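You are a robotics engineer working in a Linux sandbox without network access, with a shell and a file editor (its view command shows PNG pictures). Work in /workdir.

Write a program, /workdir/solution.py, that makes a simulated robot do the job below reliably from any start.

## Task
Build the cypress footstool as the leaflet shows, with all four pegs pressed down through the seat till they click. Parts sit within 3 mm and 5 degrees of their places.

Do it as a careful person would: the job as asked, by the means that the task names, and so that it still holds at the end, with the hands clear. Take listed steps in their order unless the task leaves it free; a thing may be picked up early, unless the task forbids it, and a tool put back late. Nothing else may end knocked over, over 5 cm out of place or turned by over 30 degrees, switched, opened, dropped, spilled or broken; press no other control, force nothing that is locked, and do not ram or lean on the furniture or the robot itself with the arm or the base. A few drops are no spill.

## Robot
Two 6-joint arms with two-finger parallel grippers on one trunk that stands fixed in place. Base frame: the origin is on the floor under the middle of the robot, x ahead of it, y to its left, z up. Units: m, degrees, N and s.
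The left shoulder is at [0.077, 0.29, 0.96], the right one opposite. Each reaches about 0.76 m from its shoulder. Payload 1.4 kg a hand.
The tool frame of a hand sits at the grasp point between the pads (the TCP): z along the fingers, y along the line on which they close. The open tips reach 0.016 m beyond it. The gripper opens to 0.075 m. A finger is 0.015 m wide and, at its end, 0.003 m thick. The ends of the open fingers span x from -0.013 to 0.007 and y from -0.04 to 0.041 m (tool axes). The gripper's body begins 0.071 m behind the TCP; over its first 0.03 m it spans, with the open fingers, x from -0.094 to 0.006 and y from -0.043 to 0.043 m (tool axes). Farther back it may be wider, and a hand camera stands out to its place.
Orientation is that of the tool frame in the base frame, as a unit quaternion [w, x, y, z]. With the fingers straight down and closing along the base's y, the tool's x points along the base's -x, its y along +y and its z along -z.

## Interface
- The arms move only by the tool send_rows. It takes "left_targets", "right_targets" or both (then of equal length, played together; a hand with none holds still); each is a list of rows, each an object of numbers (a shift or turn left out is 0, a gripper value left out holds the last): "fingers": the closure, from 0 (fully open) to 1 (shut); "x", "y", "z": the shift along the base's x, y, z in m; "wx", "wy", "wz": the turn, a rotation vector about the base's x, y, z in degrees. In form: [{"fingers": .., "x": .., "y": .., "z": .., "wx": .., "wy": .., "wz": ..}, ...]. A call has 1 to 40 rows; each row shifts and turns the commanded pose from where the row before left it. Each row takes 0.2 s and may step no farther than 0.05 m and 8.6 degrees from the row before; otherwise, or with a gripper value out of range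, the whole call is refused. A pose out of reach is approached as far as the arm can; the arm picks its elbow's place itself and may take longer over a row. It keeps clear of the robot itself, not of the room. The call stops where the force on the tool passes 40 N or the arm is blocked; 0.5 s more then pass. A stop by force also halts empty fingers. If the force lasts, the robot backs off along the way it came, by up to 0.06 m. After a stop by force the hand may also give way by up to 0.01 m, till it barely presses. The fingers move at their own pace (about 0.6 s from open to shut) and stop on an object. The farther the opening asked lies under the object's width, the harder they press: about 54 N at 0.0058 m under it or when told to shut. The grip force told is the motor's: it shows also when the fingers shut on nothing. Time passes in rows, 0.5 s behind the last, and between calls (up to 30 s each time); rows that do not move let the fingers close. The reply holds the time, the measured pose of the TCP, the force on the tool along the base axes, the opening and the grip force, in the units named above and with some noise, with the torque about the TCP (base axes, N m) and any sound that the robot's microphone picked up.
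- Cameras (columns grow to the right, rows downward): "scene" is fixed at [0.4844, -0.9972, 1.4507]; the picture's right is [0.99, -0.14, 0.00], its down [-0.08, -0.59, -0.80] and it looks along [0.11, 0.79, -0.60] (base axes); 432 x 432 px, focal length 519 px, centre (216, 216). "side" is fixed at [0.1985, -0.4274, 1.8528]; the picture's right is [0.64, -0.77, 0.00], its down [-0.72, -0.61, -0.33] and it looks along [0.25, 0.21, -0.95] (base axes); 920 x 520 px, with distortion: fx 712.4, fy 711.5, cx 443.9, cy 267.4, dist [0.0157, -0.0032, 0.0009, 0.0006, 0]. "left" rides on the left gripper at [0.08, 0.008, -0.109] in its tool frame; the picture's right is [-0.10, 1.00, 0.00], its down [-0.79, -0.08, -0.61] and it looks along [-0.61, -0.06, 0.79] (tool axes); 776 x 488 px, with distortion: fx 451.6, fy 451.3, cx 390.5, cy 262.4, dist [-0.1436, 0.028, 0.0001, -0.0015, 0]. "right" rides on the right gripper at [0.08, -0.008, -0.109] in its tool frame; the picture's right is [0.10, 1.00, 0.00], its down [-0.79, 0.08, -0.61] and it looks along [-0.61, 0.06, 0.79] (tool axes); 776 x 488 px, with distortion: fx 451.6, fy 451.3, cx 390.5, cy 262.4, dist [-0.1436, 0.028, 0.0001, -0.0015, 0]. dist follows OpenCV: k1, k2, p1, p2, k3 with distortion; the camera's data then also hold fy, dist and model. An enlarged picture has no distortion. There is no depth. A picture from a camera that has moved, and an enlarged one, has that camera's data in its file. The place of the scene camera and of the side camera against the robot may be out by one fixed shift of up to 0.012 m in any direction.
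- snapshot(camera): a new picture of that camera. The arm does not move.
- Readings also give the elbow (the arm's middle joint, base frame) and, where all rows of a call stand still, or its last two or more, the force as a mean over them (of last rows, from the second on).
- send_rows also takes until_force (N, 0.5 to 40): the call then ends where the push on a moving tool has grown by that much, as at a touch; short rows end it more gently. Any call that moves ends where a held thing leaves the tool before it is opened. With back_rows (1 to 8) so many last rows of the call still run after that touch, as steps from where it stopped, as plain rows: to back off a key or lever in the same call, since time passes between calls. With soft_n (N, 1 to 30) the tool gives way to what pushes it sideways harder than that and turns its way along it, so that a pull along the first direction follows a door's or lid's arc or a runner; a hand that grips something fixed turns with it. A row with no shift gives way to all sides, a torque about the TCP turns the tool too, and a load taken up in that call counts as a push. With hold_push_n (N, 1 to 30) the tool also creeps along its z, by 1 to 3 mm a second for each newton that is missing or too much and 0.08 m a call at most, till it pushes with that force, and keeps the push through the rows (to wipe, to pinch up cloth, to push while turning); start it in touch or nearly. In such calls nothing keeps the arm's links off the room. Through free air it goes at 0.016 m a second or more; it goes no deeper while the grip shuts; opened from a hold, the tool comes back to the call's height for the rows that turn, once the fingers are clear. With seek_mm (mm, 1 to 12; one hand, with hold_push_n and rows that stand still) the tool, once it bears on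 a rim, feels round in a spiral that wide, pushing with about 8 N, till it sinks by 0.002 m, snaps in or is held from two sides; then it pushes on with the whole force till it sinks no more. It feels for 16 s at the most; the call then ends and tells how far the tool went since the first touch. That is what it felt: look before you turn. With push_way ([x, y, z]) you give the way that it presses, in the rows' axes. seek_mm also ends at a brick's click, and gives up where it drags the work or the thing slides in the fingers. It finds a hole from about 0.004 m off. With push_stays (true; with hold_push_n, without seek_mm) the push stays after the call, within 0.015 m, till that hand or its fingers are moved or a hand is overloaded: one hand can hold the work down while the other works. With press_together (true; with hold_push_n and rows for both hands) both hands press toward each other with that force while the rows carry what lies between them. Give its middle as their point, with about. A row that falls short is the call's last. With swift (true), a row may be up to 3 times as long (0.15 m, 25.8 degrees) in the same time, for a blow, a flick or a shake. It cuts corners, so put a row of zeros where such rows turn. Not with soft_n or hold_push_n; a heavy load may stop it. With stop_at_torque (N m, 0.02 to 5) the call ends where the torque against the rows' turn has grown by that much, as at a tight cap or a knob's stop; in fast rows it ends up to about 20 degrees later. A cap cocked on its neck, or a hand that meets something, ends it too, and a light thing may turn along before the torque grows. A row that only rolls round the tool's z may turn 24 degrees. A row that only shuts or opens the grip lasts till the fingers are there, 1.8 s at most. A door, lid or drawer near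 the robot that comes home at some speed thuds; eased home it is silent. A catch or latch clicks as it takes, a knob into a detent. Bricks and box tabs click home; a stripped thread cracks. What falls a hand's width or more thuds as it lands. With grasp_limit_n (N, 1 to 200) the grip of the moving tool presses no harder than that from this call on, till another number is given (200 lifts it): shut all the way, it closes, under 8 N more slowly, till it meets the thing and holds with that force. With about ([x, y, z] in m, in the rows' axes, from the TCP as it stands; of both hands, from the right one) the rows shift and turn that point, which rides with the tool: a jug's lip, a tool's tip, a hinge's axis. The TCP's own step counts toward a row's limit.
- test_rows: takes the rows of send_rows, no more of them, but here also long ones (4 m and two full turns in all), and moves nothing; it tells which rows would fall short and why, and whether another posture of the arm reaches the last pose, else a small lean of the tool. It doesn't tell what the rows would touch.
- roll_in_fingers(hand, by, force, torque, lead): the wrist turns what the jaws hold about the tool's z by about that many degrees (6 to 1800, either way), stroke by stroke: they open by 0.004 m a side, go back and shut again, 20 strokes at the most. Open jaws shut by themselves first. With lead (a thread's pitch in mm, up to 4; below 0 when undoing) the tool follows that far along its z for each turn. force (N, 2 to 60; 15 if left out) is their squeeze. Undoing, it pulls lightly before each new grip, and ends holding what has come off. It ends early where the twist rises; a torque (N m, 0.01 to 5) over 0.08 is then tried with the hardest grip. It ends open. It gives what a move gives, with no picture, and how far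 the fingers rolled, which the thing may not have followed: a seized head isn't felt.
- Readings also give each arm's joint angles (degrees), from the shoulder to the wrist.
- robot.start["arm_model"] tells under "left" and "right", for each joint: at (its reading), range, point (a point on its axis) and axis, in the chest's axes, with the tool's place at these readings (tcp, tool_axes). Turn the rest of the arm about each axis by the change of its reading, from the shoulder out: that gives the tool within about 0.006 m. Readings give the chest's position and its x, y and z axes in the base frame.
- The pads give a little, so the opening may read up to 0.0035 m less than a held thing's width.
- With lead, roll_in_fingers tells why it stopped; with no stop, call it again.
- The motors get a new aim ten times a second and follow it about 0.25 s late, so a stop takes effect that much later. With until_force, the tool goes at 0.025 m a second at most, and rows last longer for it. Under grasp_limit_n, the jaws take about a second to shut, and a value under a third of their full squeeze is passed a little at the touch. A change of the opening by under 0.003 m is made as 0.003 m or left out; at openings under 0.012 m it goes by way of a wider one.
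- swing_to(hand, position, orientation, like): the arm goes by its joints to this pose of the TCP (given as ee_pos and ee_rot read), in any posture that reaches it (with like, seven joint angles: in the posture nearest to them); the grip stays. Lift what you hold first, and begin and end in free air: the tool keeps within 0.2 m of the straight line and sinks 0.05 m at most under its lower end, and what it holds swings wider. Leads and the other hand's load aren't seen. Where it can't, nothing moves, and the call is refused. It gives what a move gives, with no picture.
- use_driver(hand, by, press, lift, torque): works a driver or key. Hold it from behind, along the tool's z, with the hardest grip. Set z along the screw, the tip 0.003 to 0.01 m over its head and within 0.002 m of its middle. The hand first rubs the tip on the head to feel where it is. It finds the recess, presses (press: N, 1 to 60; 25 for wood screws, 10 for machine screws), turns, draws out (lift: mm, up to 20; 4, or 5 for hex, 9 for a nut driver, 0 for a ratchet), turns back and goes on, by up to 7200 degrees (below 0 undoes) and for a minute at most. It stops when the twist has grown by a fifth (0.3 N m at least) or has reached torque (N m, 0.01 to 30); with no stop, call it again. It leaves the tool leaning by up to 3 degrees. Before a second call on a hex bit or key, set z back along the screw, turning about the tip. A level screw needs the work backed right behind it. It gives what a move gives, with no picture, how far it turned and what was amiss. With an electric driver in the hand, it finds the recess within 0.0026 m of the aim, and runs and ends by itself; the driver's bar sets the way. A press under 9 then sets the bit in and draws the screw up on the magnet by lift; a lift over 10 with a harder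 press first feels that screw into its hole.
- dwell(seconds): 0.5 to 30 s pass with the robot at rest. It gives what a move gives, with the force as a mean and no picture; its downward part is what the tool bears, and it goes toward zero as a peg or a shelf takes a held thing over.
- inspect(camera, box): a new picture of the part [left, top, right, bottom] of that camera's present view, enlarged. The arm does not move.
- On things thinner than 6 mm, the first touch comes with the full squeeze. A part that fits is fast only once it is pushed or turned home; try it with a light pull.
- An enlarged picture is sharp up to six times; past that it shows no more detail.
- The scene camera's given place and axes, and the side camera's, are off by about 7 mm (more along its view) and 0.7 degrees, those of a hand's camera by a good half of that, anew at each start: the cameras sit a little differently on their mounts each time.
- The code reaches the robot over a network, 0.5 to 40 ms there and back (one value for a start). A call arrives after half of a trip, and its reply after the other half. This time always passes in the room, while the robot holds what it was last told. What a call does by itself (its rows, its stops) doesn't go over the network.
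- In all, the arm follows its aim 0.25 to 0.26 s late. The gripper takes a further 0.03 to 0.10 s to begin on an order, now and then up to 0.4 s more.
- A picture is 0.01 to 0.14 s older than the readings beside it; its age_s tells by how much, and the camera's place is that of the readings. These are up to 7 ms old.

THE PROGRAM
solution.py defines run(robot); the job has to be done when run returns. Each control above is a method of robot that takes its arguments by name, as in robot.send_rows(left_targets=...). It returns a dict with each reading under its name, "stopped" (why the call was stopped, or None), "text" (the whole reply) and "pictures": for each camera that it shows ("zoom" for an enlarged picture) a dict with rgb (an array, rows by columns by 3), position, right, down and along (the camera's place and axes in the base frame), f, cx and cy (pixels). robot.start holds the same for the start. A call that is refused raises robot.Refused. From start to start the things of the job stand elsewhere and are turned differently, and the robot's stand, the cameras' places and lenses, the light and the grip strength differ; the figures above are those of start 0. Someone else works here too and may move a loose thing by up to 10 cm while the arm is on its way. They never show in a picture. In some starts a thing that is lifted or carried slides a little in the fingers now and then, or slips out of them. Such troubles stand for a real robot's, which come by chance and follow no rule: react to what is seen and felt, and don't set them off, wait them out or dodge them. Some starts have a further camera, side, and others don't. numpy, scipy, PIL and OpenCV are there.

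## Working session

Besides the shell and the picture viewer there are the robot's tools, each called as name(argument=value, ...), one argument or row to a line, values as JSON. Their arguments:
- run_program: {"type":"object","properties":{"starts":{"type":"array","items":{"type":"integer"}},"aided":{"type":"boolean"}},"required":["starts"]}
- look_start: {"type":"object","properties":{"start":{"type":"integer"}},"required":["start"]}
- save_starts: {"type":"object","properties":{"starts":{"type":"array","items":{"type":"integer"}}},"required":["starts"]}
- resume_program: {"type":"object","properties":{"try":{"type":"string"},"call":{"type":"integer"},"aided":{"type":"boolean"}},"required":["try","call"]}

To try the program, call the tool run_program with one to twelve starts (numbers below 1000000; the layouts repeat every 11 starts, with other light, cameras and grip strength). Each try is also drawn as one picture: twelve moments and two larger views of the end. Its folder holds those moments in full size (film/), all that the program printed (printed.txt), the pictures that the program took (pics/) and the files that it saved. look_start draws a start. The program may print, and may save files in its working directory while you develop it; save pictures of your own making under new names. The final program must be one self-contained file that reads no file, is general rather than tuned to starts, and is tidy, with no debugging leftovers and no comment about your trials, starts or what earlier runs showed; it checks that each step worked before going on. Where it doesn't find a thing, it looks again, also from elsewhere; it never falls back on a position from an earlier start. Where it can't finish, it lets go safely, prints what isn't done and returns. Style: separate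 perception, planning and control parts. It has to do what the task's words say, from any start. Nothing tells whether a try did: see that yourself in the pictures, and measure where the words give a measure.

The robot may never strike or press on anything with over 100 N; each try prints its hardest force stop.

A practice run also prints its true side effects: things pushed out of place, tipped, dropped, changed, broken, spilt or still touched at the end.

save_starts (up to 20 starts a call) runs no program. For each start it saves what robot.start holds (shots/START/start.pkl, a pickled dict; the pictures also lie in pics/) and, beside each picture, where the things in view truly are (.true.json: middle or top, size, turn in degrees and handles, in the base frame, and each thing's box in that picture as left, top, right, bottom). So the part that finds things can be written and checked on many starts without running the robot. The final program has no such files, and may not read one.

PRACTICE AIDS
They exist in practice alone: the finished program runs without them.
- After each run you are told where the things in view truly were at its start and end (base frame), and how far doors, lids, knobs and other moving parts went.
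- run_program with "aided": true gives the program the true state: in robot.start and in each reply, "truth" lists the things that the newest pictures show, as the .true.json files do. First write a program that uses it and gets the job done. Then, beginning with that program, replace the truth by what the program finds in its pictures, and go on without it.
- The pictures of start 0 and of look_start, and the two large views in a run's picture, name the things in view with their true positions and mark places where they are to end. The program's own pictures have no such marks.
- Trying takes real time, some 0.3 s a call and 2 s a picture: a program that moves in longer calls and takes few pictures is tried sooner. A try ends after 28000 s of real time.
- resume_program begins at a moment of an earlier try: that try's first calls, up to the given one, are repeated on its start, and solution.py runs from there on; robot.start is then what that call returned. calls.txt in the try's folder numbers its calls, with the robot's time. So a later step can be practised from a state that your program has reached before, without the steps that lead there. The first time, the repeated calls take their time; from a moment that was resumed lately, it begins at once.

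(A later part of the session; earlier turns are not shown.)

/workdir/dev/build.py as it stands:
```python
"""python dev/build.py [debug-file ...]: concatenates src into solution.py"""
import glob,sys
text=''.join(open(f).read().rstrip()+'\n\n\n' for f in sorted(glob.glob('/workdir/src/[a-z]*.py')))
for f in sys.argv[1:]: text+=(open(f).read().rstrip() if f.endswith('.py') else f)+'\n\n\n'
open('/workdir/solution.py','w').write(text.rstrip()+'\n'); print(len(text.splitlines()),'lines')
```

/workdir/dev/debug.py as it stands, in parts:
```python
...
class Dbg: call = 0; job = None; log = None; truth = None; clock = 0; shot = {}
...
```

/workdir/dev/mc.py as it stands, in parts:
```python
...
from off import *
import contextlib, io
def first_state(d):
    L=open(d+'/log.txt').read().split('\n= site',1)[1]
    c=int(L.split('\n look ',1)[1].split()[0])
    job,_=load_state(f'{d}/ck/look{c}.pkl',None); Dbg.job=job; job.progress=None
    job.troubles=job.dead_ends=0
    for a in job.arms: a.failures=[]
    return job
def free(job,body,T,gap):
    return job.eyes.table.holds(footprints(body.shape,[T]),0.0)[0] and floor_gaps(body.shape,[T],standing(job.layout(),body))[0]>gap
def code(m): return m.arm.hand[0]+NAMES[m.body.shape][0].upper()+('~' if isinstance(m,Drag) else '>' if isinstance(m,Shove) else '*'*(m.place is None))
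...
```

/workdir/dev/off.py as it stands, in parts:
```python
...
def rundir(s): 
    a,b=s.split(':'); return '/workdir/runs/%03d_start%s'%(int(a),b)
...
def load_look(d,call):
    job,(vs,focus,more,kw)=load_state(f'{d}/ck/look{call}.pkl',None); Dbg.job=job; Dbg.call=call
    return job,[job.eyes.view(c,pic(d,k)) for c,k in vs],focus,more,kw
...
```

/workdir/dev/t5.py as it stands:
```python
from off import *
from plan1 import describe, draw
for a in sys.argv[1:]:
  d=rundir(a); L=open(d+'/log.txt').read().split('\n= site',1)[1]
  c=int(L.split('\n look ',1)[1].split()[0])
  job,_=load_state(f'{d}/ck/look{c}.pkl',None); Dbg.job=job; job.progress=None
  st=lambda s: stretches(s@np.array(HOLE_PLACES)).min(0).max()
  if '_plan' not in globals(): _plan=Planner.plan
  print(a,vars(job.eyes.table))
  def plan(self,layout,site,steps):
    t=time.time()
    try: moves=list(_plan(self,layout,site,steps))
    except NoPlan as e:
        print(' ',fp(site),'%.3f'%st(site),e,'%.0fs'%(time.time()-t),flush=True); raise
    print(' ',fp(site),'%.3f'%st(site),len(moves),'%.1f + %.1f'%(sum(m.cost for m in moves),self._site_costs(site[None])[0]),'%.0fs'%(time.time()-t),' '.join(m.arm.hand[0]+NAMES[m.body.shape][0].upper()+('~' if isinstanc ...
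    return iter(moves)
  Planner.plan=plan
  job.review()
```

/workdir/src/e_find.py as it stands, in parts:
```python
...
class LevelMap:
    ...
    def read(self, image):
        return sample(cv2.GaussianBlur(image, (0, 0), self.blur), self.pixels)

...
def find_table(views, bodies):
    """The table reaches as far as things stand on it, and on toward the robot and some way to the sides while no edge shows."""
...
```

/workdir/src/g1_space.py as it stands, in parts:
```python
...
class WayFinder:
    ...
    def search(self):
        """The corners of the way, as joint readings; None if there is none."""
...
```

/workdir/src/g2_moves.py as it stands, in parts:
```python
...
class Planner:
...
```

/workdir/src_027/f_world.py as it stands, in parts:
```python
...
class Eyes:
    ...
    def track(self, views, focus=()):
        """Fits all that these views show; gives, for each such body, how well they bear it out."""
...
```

View /workdir/view/m1.png

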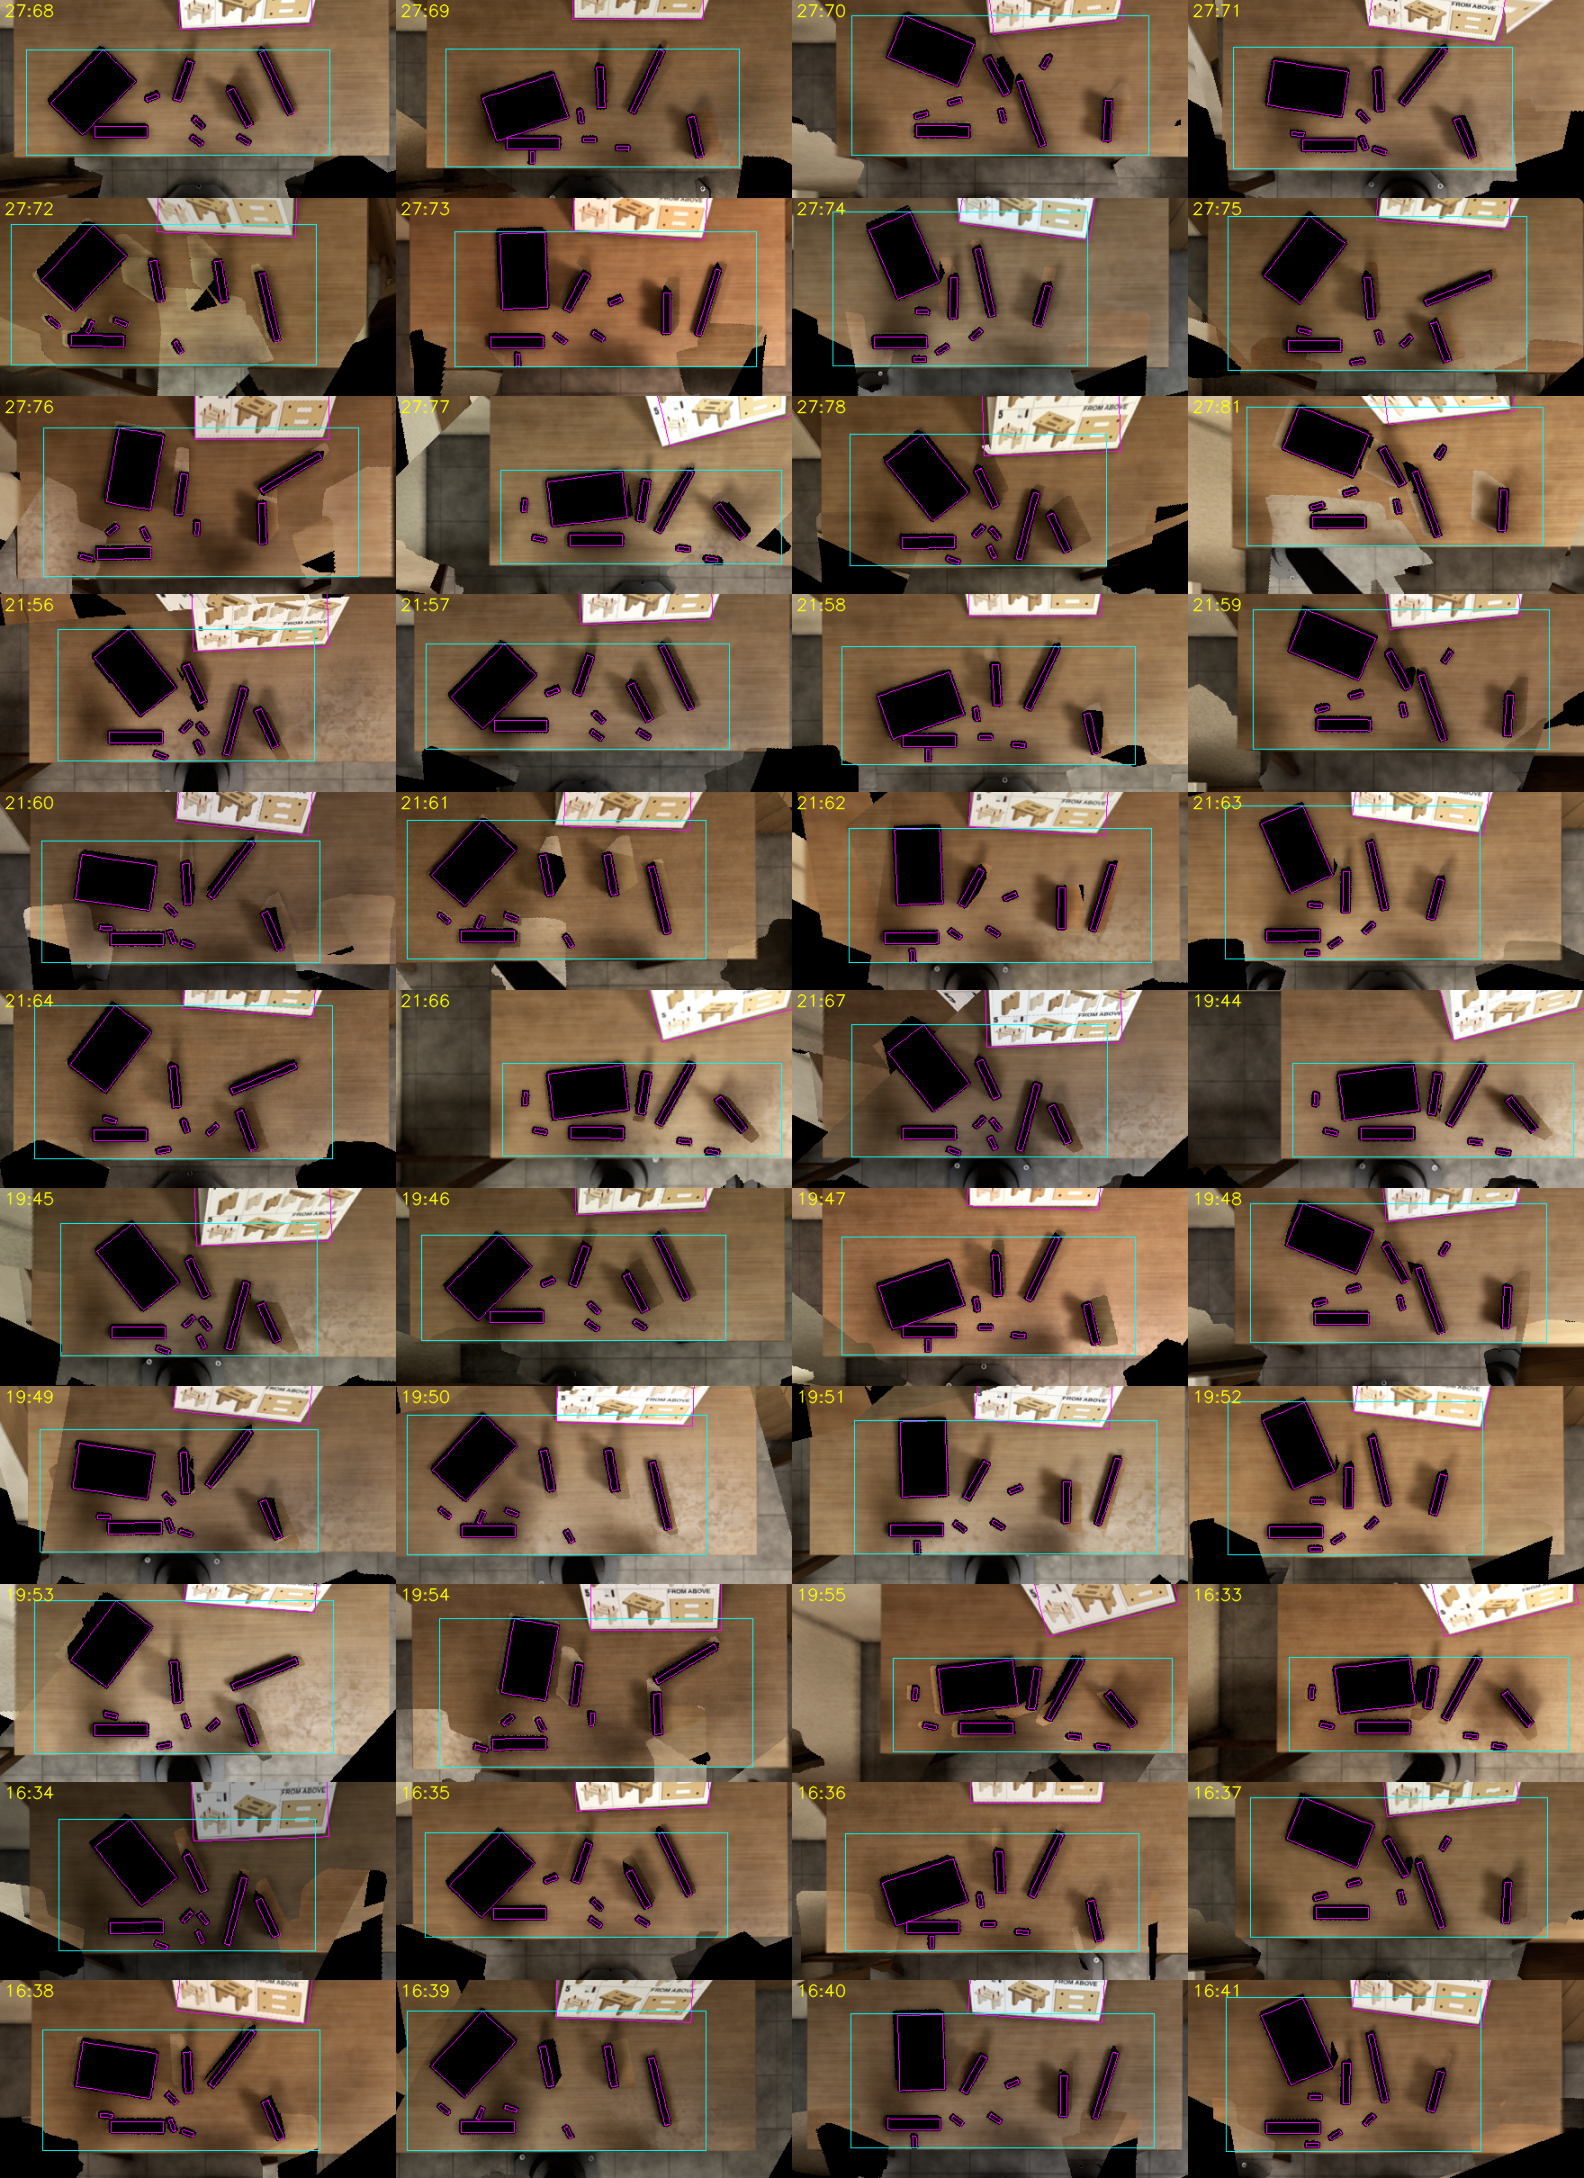

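```bash
cd /workdir/dev && pkill -f mc.py; cat /tmp/mc1.txt | cut -c1-260; python - <<'E'
import re
s=open('mc.py').read()
s=s.replace("""    job.troubles=job.dead_ends=0
""","""    job.troubles=job.dead_ends=0
    j,views,*_=load_look(d,int(re.search(r'\\n look (\\d+) i?c?lr',open(d+'/log.txt').read()).group(1))); j.eyes.track(views)
    job.eyes.table=find_table(views,job.eyes.bodies); job.planner=Planner(job.arms,job.eyes.table); Dbg.job=job
""").replace("import contextlib, io","import contextlib, io, re")
open('mc.py','w').write(s)
s=open('t5.py').read()
a=s.index("  d=rundir(a)"); b=s.index("  st=lambda")
s=s[:a]+"  job=first_state(rundir(a))\n"+s[b:]
s=s.replace("from plan1 import describe, draw","from mc import first_state")
open('t5.py','w').write(s)
E
(python t5.py 21:59 27:{68,69,71,72,73} > /tmp/s1.txt 2>&1 &) ; python t5.py 27:70 27:81 27:{74,75,76,77,78} | cut -c1-170; sleep 5; cut -c1-170 /tmp/s1.txt
```

```text
100 027_start72 6 OK 89s rL lP* lL (dropped rail [489 -160]) <no hand can bring the rail to its place> lL rL rR lS lP lP lP lP* rP
101 027_start73 7 OK 55s rP* rL lL (moved rail [474 -361]) rR lS rP rP lP lP* rP
102 027_start74 8 OK 43s lP* lL rL rR lS (dropped peg [377 122]) lP rP lP lS> lP
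103 027_start75 9 OK 43s rR* (moved peg [338 -109]) lP* rL lL rR lS lP rP rP lP
104 027_start76 10 OK 52s rL rL rR lS rP lP rP lP* rP
105 027_start77 0 OK 38s rR* rL rL rR rS rP rP rP lP* rP
106 027_start78 1 OK 42s lP* lP* rP* rL rL rR lS rP rP lP lP
27:70 {'low': array([ 0.342, -0.528]), 'high': array([0.808, 0.46 ])}
  [480.0 -150.0 740.0] y120.0 t0.0 0.512 13 17.6 + 2.1 5s lP* lP* lS~ rP* rP* rL rL rR lS lP rP rP rP
  [460.0 -75.0 740.0] y105.0 t0.0 0.507 14 18.6 + 2.5 7s lP* lP* lS~ rR* rP* rL rL rR lS rP lP lP rP* rP
  [440.0 -125.0 740.0] y90.0 t0.0 0.499 13 17.5 + 2.9 5s lP* lP* lS~ rP* rL rL rR lS rP lP rP rP* rP
  [500.0 -75.0 740.0] y105.0 t0.0 0.541 14 19.2 + 2.6 4s lP* lP* lS~ rR* rP* rP* rL rL rR lS rP rP lP lP
  [460.0 -200.0 740.0] y105.0 t0.0 0.467 no hand can bring the seat to its place 5s
  [500.0 -300.0 740.0] y105.0 t0.0 0.511 no hand can bring the seat to its place 4s
  [480.0 -350.0 740.0] y90.0 t0.0 0.485 14 18.0 + 1.5 4s lP* lP* lS~ rL rL rR lP* lP* lS* rS rP rP rP rP
27:81 {'low': array([ 0.362, -0.524]), 'high': array([0.822, 0.462])}
  [500.0 -150.0 740.0] y120.0 t0.0 0.532 the peg cannot be moved out of the way 4s
  [480.0 -75.0 740.0] y105.0 t0.0 0.524 14 18.4 + 2.9 6s lP* lP* lS~ rR* rP* rP* rL rL rR lS rP rP lP lP
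  [500.0 -300.0 740.0] y105.0 t0.0 0.511 no hand can bring the seat to its place 4s
  [500.0 -325.0 740.0] y75.0 t0.0 0.508 no hand can bring the seat to its place 3s
  [500.0 -375.0 740.0] y90.0 t0.0 0.512 14 17.7 + 1.8 4s lP* lP* lS~ rL rL rR rP* rP* lS* rS rP rP rP rP
  [480.0 -125.0 740.0] y90.0 t0.0 0.534 the peg cannot be moved out of the way 2s
  [480.0 -200.0 740.0] y90.0 t0.0 0.501 17 22.4 + 2.2 4s lP* lP* lS~ rR* rP* rP* rL rL rR lP* lS* rS rP rP lP lP* rP
  [500.0 -350.0 740.0] y120.0 t0.0 0.532 no hand can bring the peg to its place 4s
  [460.0 -350.0 740.0] y90.0 t0.0 0.466 14 18.6 + 2.7 4s lP* lP* lS~ rL rL rR lP* rP* lS* rS rP rP rP rP
  [520.0 -200.0 740.0] y90.0 t0.0 0.539 17 23.0 + 2.2 6s lP* lP* lS~ rR* rP* rP* rL rL rR rP* rP* lS* rS rP rP rP lP
27:74 {'low': array([ 0.3  , -0.326]), 'high': array([0.812, 0.524])}
  [460.0 -175.0 740.0] y105.0 t0.0 0.476 8 11.9 + 1.0 2s rL lL rR lS rP rP rP rP
  [420.0 -175.0 740.0] y90.0 t0.0 0.457 8 11.1 + 1.9 1s rL lL rR lS rP rP lP rP
  [460.0 -125.0 740.0] y150.0 t0.0 0.526 no hand can bring the peg to its place 7s
  [460.0 -125.0 740.0] y105.0 t0.0 0.501 9 11.9 + 1.3 2s rR* rL lL rR lS rP lP rP lP
  [460.0 -175.0 740.0] y150.0 t0.0 0.511 no hand can bring the peg to its place 2s
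  [420.0 -125.0 740.0] y90.0 t0.0 0.482 9 11.9 + 1.9 2s rR* rL lL rR lS rP lP lP rP
  [460.0 0.0 740.0] y90.0 t0.0 0.495 9 11.3 + 1.3 4s rP* lL rL rR lS rP lP rP lP
27:75 {'low': array([ 0.286, -0.47 ]), 'high': array([0.798, 0.526])}
  [460.0 75.0 740.0] y75.0 t0.0 0.507 10 14.4 + 1.3 6s lP* rP* lL rL rR lS lP lP rP lP
  [460.0 75.0 740.0] y45.0 t0.0 0.531 10 14.4 + 1.6 4s rP* rP* lL rL rR lS rP rP lP lP
  [400.0 -150.0 740.0] y90.0 t0.0 0.452 12 15.1 + 2.0 4s lP* lP* rL lL rR lS lP lP lP* rP lP* rP
  [420.0 -200.0 740.0] y105.0 t0.0 0.429 9 13.2 + 1.6 3s lP* rL rL rR lS rP rP rP lP
  [440.0 -150.0 740.0] y105.0 t0.0 0.471 10 13.1 + 1.1 7s rR* lP* rL lL rR lS rP rP lP lP
27:76 {'low': array([ 0.26 , -0.534]), 'high': array([0.752, 0.514])}
  [440.0 -150.0 740.0] y90.0 t0.0 0.487 10 13.1 + 0.8 5s lP* rL lL rR lS lP lP rP lP* rP
  [400.0 -150.0 740.0] y90.0 t0.0 0.452 10 13.0 + 1.3 3s lP* rL lL rR lS lP lP rP lP* rP
  [440.0 -200.0 740.0] y105.0 t0.0 0.447 9 12.5 + 0.7 3s rL rL rR lS rP lP rP lP* rP
  [420.0 -125.0 740.0] y150.0 t0.0 0.488 no hand can bring the peg to its place 2s
  [400.0 -200.0 740.0] y90.0 t0.0 0.428 9 12.0 + 1.3 2s rL lL rR lS rP lP rP lP* rP
  [440.0 -50.0 740.0] y105.0 t0.0 0.481 10 12.7 + 0.8 3s rP* rL lL rR lS rP lP rP lP* lP
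27:77 {'low': array([ 0.3  , -0.626]), 'high': array([0.612, 0.31 ])}
  [480.0 -275.0 740.0] y90.0 t0.0 0.479 11 15.1 + 0.7 7s rP* rR* rL rL rR rS rP rP rP lP* rP
  [480.0 -325.0 740.0] y90.0 t0.0 0.479 12 15.8 + 0.7 3s lP* rP* rR* rL rL rR rS rP rP rP lP* rP
  [500.0 0.0 740.0] y90.0 t0.0 0.531 the seat cannot be moved out of the way 1s
  [480.0 -375.0 740.0] y90.0 t0.0 0.493 10 14.8 + 0.9 2s rR* rL rL rR rS rP rP rP lP* rP
  [460.0 -375.0 740.0] y60.0 t0.0 0.483 12 16.0 + 1.2 3s lP* rR* rP* rL rL rR rS rP rP rP lP* rP
  [460.0 -275.0 740.0] y120.0 t0.0 0.483 no hand can bring the peg to its place 3s
  [500.0 -200.0 740.0] y90.0 t0.0 0.520 the seat cannot be moved out of the way 1s
  [460.0 -225.0 740.0] y120.0 t0.0 0.483 the seat cannot be moved out of the way 1s
  [520.0 -275.0 740.0] y90.0 t0.0 0.518 10 14.9 + 1.2 2s rR* rL rL rR rS rP rP rP lP* rP
27:78 {'low': array([ 0.294, -0.388]), 'high': array([0.732, 0.466])}
  [480.0 -150.0 740.0] y120.0 t0.0 0.512 11 15.3 + 1.2 10s rL* rR* lP* rL rL rR lS rP lP rP rP
  [440.0 -175.0 740.0] y105.0 t0.0 0.458 10 13.9 + 1.3 3s rR* lP* rL rL rR lS rP lP rP lP
  [480.0 200.0 740.0] y90.0 t0.0 0.501 the seat cannot be moved out of the way 2s
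  [460.0 -150.0 740.0] y165.0 t0.0 0.523 no hand can bring the peg to its place 3s
  [400.0 -175.0 740.0] y90.0 t0.0 0.439 9 13.6 + 2.3 3s rR* rL rL rR lS rP rP lP lP
  [460.0 -250.0 740.0] y165.0 t0.0 0.499 9 12.5 + 1.6 2s rL rL rR lS* rS rP rP rP rP
  [480.0 300.0 740.0] y105.0 t0.0 0.491 the seat cannot be moved out of the way 0s
  [480.0 250.0 740.0] y90.0 t0.0 0.485 the seat cannot be moved out of the way 0s
  [480.0 150.0 740.0] y90.0 t0.0 0.522 the seat cannot be moved out of the way 0s
  [480.0 -225.0 740.0] y90.0 t0.0 0.493 10 13.7 + 0.8 3s lR* rL rL rR lS* rS rP rP rP rP
21:59 {'low': array([ 0.342, -0.544]), 'high': array([0.808, 0.442])}
  [460.0 -150.0 740.0] y105.0 t0.0 0.488 13 17.2 + 2.1 5s lP* lP* lS~ rP* rP* rL rL rR lS rP lP lP rP
  [460.0 -100.0 740.0] y105.0 t0.0 0.515 14 18.3 + 2.5 5s lP* lP* lS~ rR* rP* rL rL rR lS lP lP rP rP* rP
  [500.0 -125.0 740.0] y135.0 t0.0 0.553 no hand can bring the peg to its place 4s
  [500.0 -325.0 740.0] y105.0 t0.0 0.515 16 21.6 + 1.5 6s lP* lP* lS~ rP* rL rL rR rP* lP* lP* lS* rS rP rP rP rP
  [480.0 -350.0 740.0] y75.0 t0.0 0.487 14 18.0 + 1.5 4s lP* lP* lS~ rL rL rR lP* lP* lS* rS rP rP rP rP
  [500.0 -100.0 740.0] y105.0 t0.0 0.548 14 19.0 + 2.9 4s lP* lP* lS~ rR* rP* rP* rL rL rR lS rP rP lP lP
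27:68 {'low': array([ 0.344, -0.438]), 'high': array([0.694, 0.572])}
  [500.0 -25.0 740.0] y90.0 t0.0 0.542 10 13.4 + 2.6 3s rP* rP* rL lL rR lS lP rP rP rP
  [460.0 0.0 740.0] y75.0 t0.0 0.520 10 12.8 + 2.6 2s rP* rP* rL lL rR lS rP rP rP lP
  [460.0 -175.0 740.0] y105.0 t0.0 0.476 10 15.2 + 2.1 4s rR* lP* rL lL rR lS rP lP rP lP
  [460.0 25.0 740.0] y105.0 t0.0 0.531 11 14.1 + 2.7 3s rP* lP* rP* rL lL rR lS lP rP rP rP
  [500.0 25.0 740.0] y90.0 t0.0 0.542 11 14.5 + 2.6 2s rP* lP* rP* rL lL rR lS lP rP rP rP
27:69 {'low': array([ 0.304, -0.484]), 'high': array([0.696, 0.492])}
  [480.0 -350.0 740.0] y90.0 t0.0 0.485 10 13.2 + 0.8 3s rL rL rR lS* rS rP rP rP lP* rP
  [460.0 -300.0 740.0] y75.0 t0.0 0.472 10 13.9 + 1.1 2s rL rL rR lS* rS rP rP rP lP* rP
  [460.0 -300.0 740.0] y105.0 t0.0 0.472 11 14.5 + 1.1 2s rL rL rR lS* rS rP rP lP* rP lP* rP
  [500.0 -325.0 740.0] y60.0 t0.0 0.523 no hand can bring the peg to its place 2s
  [500.0 -325.0 740.0] y120.0 t0.0 0.528 no hand can bring the peg to its place 2s
  [460.0 -150.0 740.0] y105.0 t0.0 0.488 11 14.3 + 1.2 5s rR* lP* rL rL rR lS rP lP lP lP* rP
  [440.0 -350.0 740.0] y90.0 t0.0 0.447 11 13.8 + 1.4 3s rL rL rR lS* rS rP rP lP* rP lP* rP
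27:71 {'low': array([ 0.296, -0.42 ]), 'high': array([0.702, 0.508])}
  [440.0 -150.0 740.0] y105.0 t0.0 0.471 10 15.3 + 1.3 6s rR* rL lL rR lS lP rP rP lP* rP
  [460.0 -150.0 740.0] y135.0 t0.0 0.508 no hand can bring the peg to its place 2s
  [400.0 -150.0 740.0] y90.0 t0.0 0.452 10 15.0 + 2.4 3s rP* rL lL rR lS rP lP lP lP* rP
  [440.0 -200.0 740.0] y120.0 t0.0 0.465 8 12.8 + 1.5 3s rL rL rR lS rP lP rP rP
  [420.0 -100.0 740.0] y105.0 t0.0 0.482 12 17.2 + 1.9 4s rR* lP* rL lL rR lS lP lP lP* rP lP* rP
  [460.0 -100.0 740.0] y135.0 t0.0 0.522 11 16.9 + 1.7 5s rR* rP* rL rL rR lS rP lP rP lP* rP
27:72 {'low': array([ 0.304, -0.394]), 'high': array([0.77 , 0.624])}
  [460.0 0.0 740.0] y75.0 t0.0 0.520 10 13.8 + 1.6 5s lP* lL rL rR lS lP lP lP lP* rP
  [440.0 -75.0 740.0] y105.0 t0.0 0.491 11 14.1 + 1.6 3s lP* rL lL rR lS lP lP lP* rP lP* rP
  [480.0 -50.0 740.0] y90.0 t0.0 0.536 9 13.1 + 1.6 2s rL lL rR lS lP lP lP lP* rP
  [480.0 50.0 740.0] y90.0 t0.0 0.536 9 13.9 + 1.6 2s lL rL rR lS lP lP lP lP* rP
  [500.0 0.0 740.0] y90.0 t0.0 0.531 9 13.2 + 1.8 2s rL lL rR lS lP lP lP lP* rP
27:73 {'low': array([ 0.298, -0.542]), 'high': array([0.746, 0.464])}
  [440.0 -175.0 740.0] y105.0 t0.0 0.458 10 13.4 + 1.4 6s rP* rL lL rR lS rP rP lP lP* rP
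  [400.0 -175.0 740.0] y90.0 t0.0 0.439 10 12.8 + 2.5 4s rP* rL lL rR lS rP rP lP lP* rP
  [460.0 -175.0 740.0] y135.0 t0.0 0.502 no hand can bring the peg to its place 5s
  [420.0 -125.0 740.0] y105.0 t0.0 0.468 11 13.9 + 1.9 4s lP* rP* rL lL rR lS rP lP rP lP* lP
  [400.0 -50.0 740.0] y90.0 t0.0 0.468 11 13.8 + 2.5 3s lP* rP* rL lL rR lS lP rP lP lP* rP
  [440.0 -50.0 740.0] y105.0 t0.0 0.481 11 13.9 + 1.4 4s lP* rP* rL lL rR lS rP lP lP lP* rP
```

```bash
cd /workdir; ls; ls src dev; wc -l src/*; ls mc 2>/dev/null; cat /tmp/mc1.txt 2>/dev/null | tail -20; ps aux | grep python | head
```

```text
dev
mc
pics
runs
shots
solution.py
src
src_019
src_021
src_027
start0
view
dev:
__pycache__
back.py
build.py
ctl0.py
debug.py
det1.py
drops.py
ed
edit.py
exp1.py
fing.py
fstat.py
kin.py
kin0.py
layouts.py
lib.py
log.sh
mc.py
meas.pkl
meas.py
meas2.pkl
meas2.py
meas3.py
mosaic.py
off.py
plan1.py
red1.py
regress.py
res_auto.py
sites.py
slide.py
sup1.py
surv1.py
t1.py
t2.py
t3.py
t35.py
t4.py
t5.py
t6.py
tab.py
ways.py
world0.pkl
world1.pkl
world10.pkl
world16.pkl
world2.pkl
world3.pkl
world4.pkl
world5.pkl
world6.pkl
world7.pkl
world8.pkl
world9.pkl

src:
a_base.py
b_parts.py
c_arm.py
d_fit.py
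e_find.py
f_world.py
g1_space.py
g2_moves.py
g3_stool.py
h_control.py
i_skills.py
j_job.py
z_main.py
   125 src/a_base.py
   237 src/b_parts.py
   251 src/c_arm.py
   420 src/d_fit.py
   139 src/e_find.py
   314 src/f_world.py
   315 src/g1_space.py
   536 src/g2_moves.py
    94 src/g3_stool.py
   148 src/h_control.py
   260 src/i_skills.py
   211 src/j_job.py
     8 src/z_main.py
  3058 total
100.pkl
100 027_start72 6 OK 89s rL lP* lL (dropped rail [489 -160]) <no hand can bring the rail to its place> lL rL rR lS lP lP lP lP* rP
101 027_start73 7 OK 55s rP* rL lL (moved rail [474 -361]) rR lS rP rP lP lP* rP
102 027_start74 8 OK 43s lP* lL rL rR lS (dropped peg [377 122]) lP rP lP lS> lP
103 027_start75 9 OK 43s rR* (moved peg [338 -109]) lP* rL lL rR lS lP rP rP lP
104 027_start76 10 OK 52s rL rL rR lS rP lP rP lP* rP
105 027_start77 0 OK 38s rR* rL rL rR rS rP rP rP lP* rP
106 027_start78 1 OK 42s lP* lP* rP* rL rL rR lS rP rP lP lP
agent    11439  0.0  0.0   4320  2660 ?        S    21:16   0:00 grep python
```

```bash
cd /workdir; python dev/build.py dev/debug.py LAST_TROUBLE=12 LAST_CALL=1000 && python -c "import ast;ast.parse(open('solution.py').read())" && wc -l solution.py; cp -r src src_028; cd dev; nohup python mc.py 200 40 > /tmp/mc1.txt 2>&1 &
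sleep 1
```

```text
3224 lines
3222 solution.py
```

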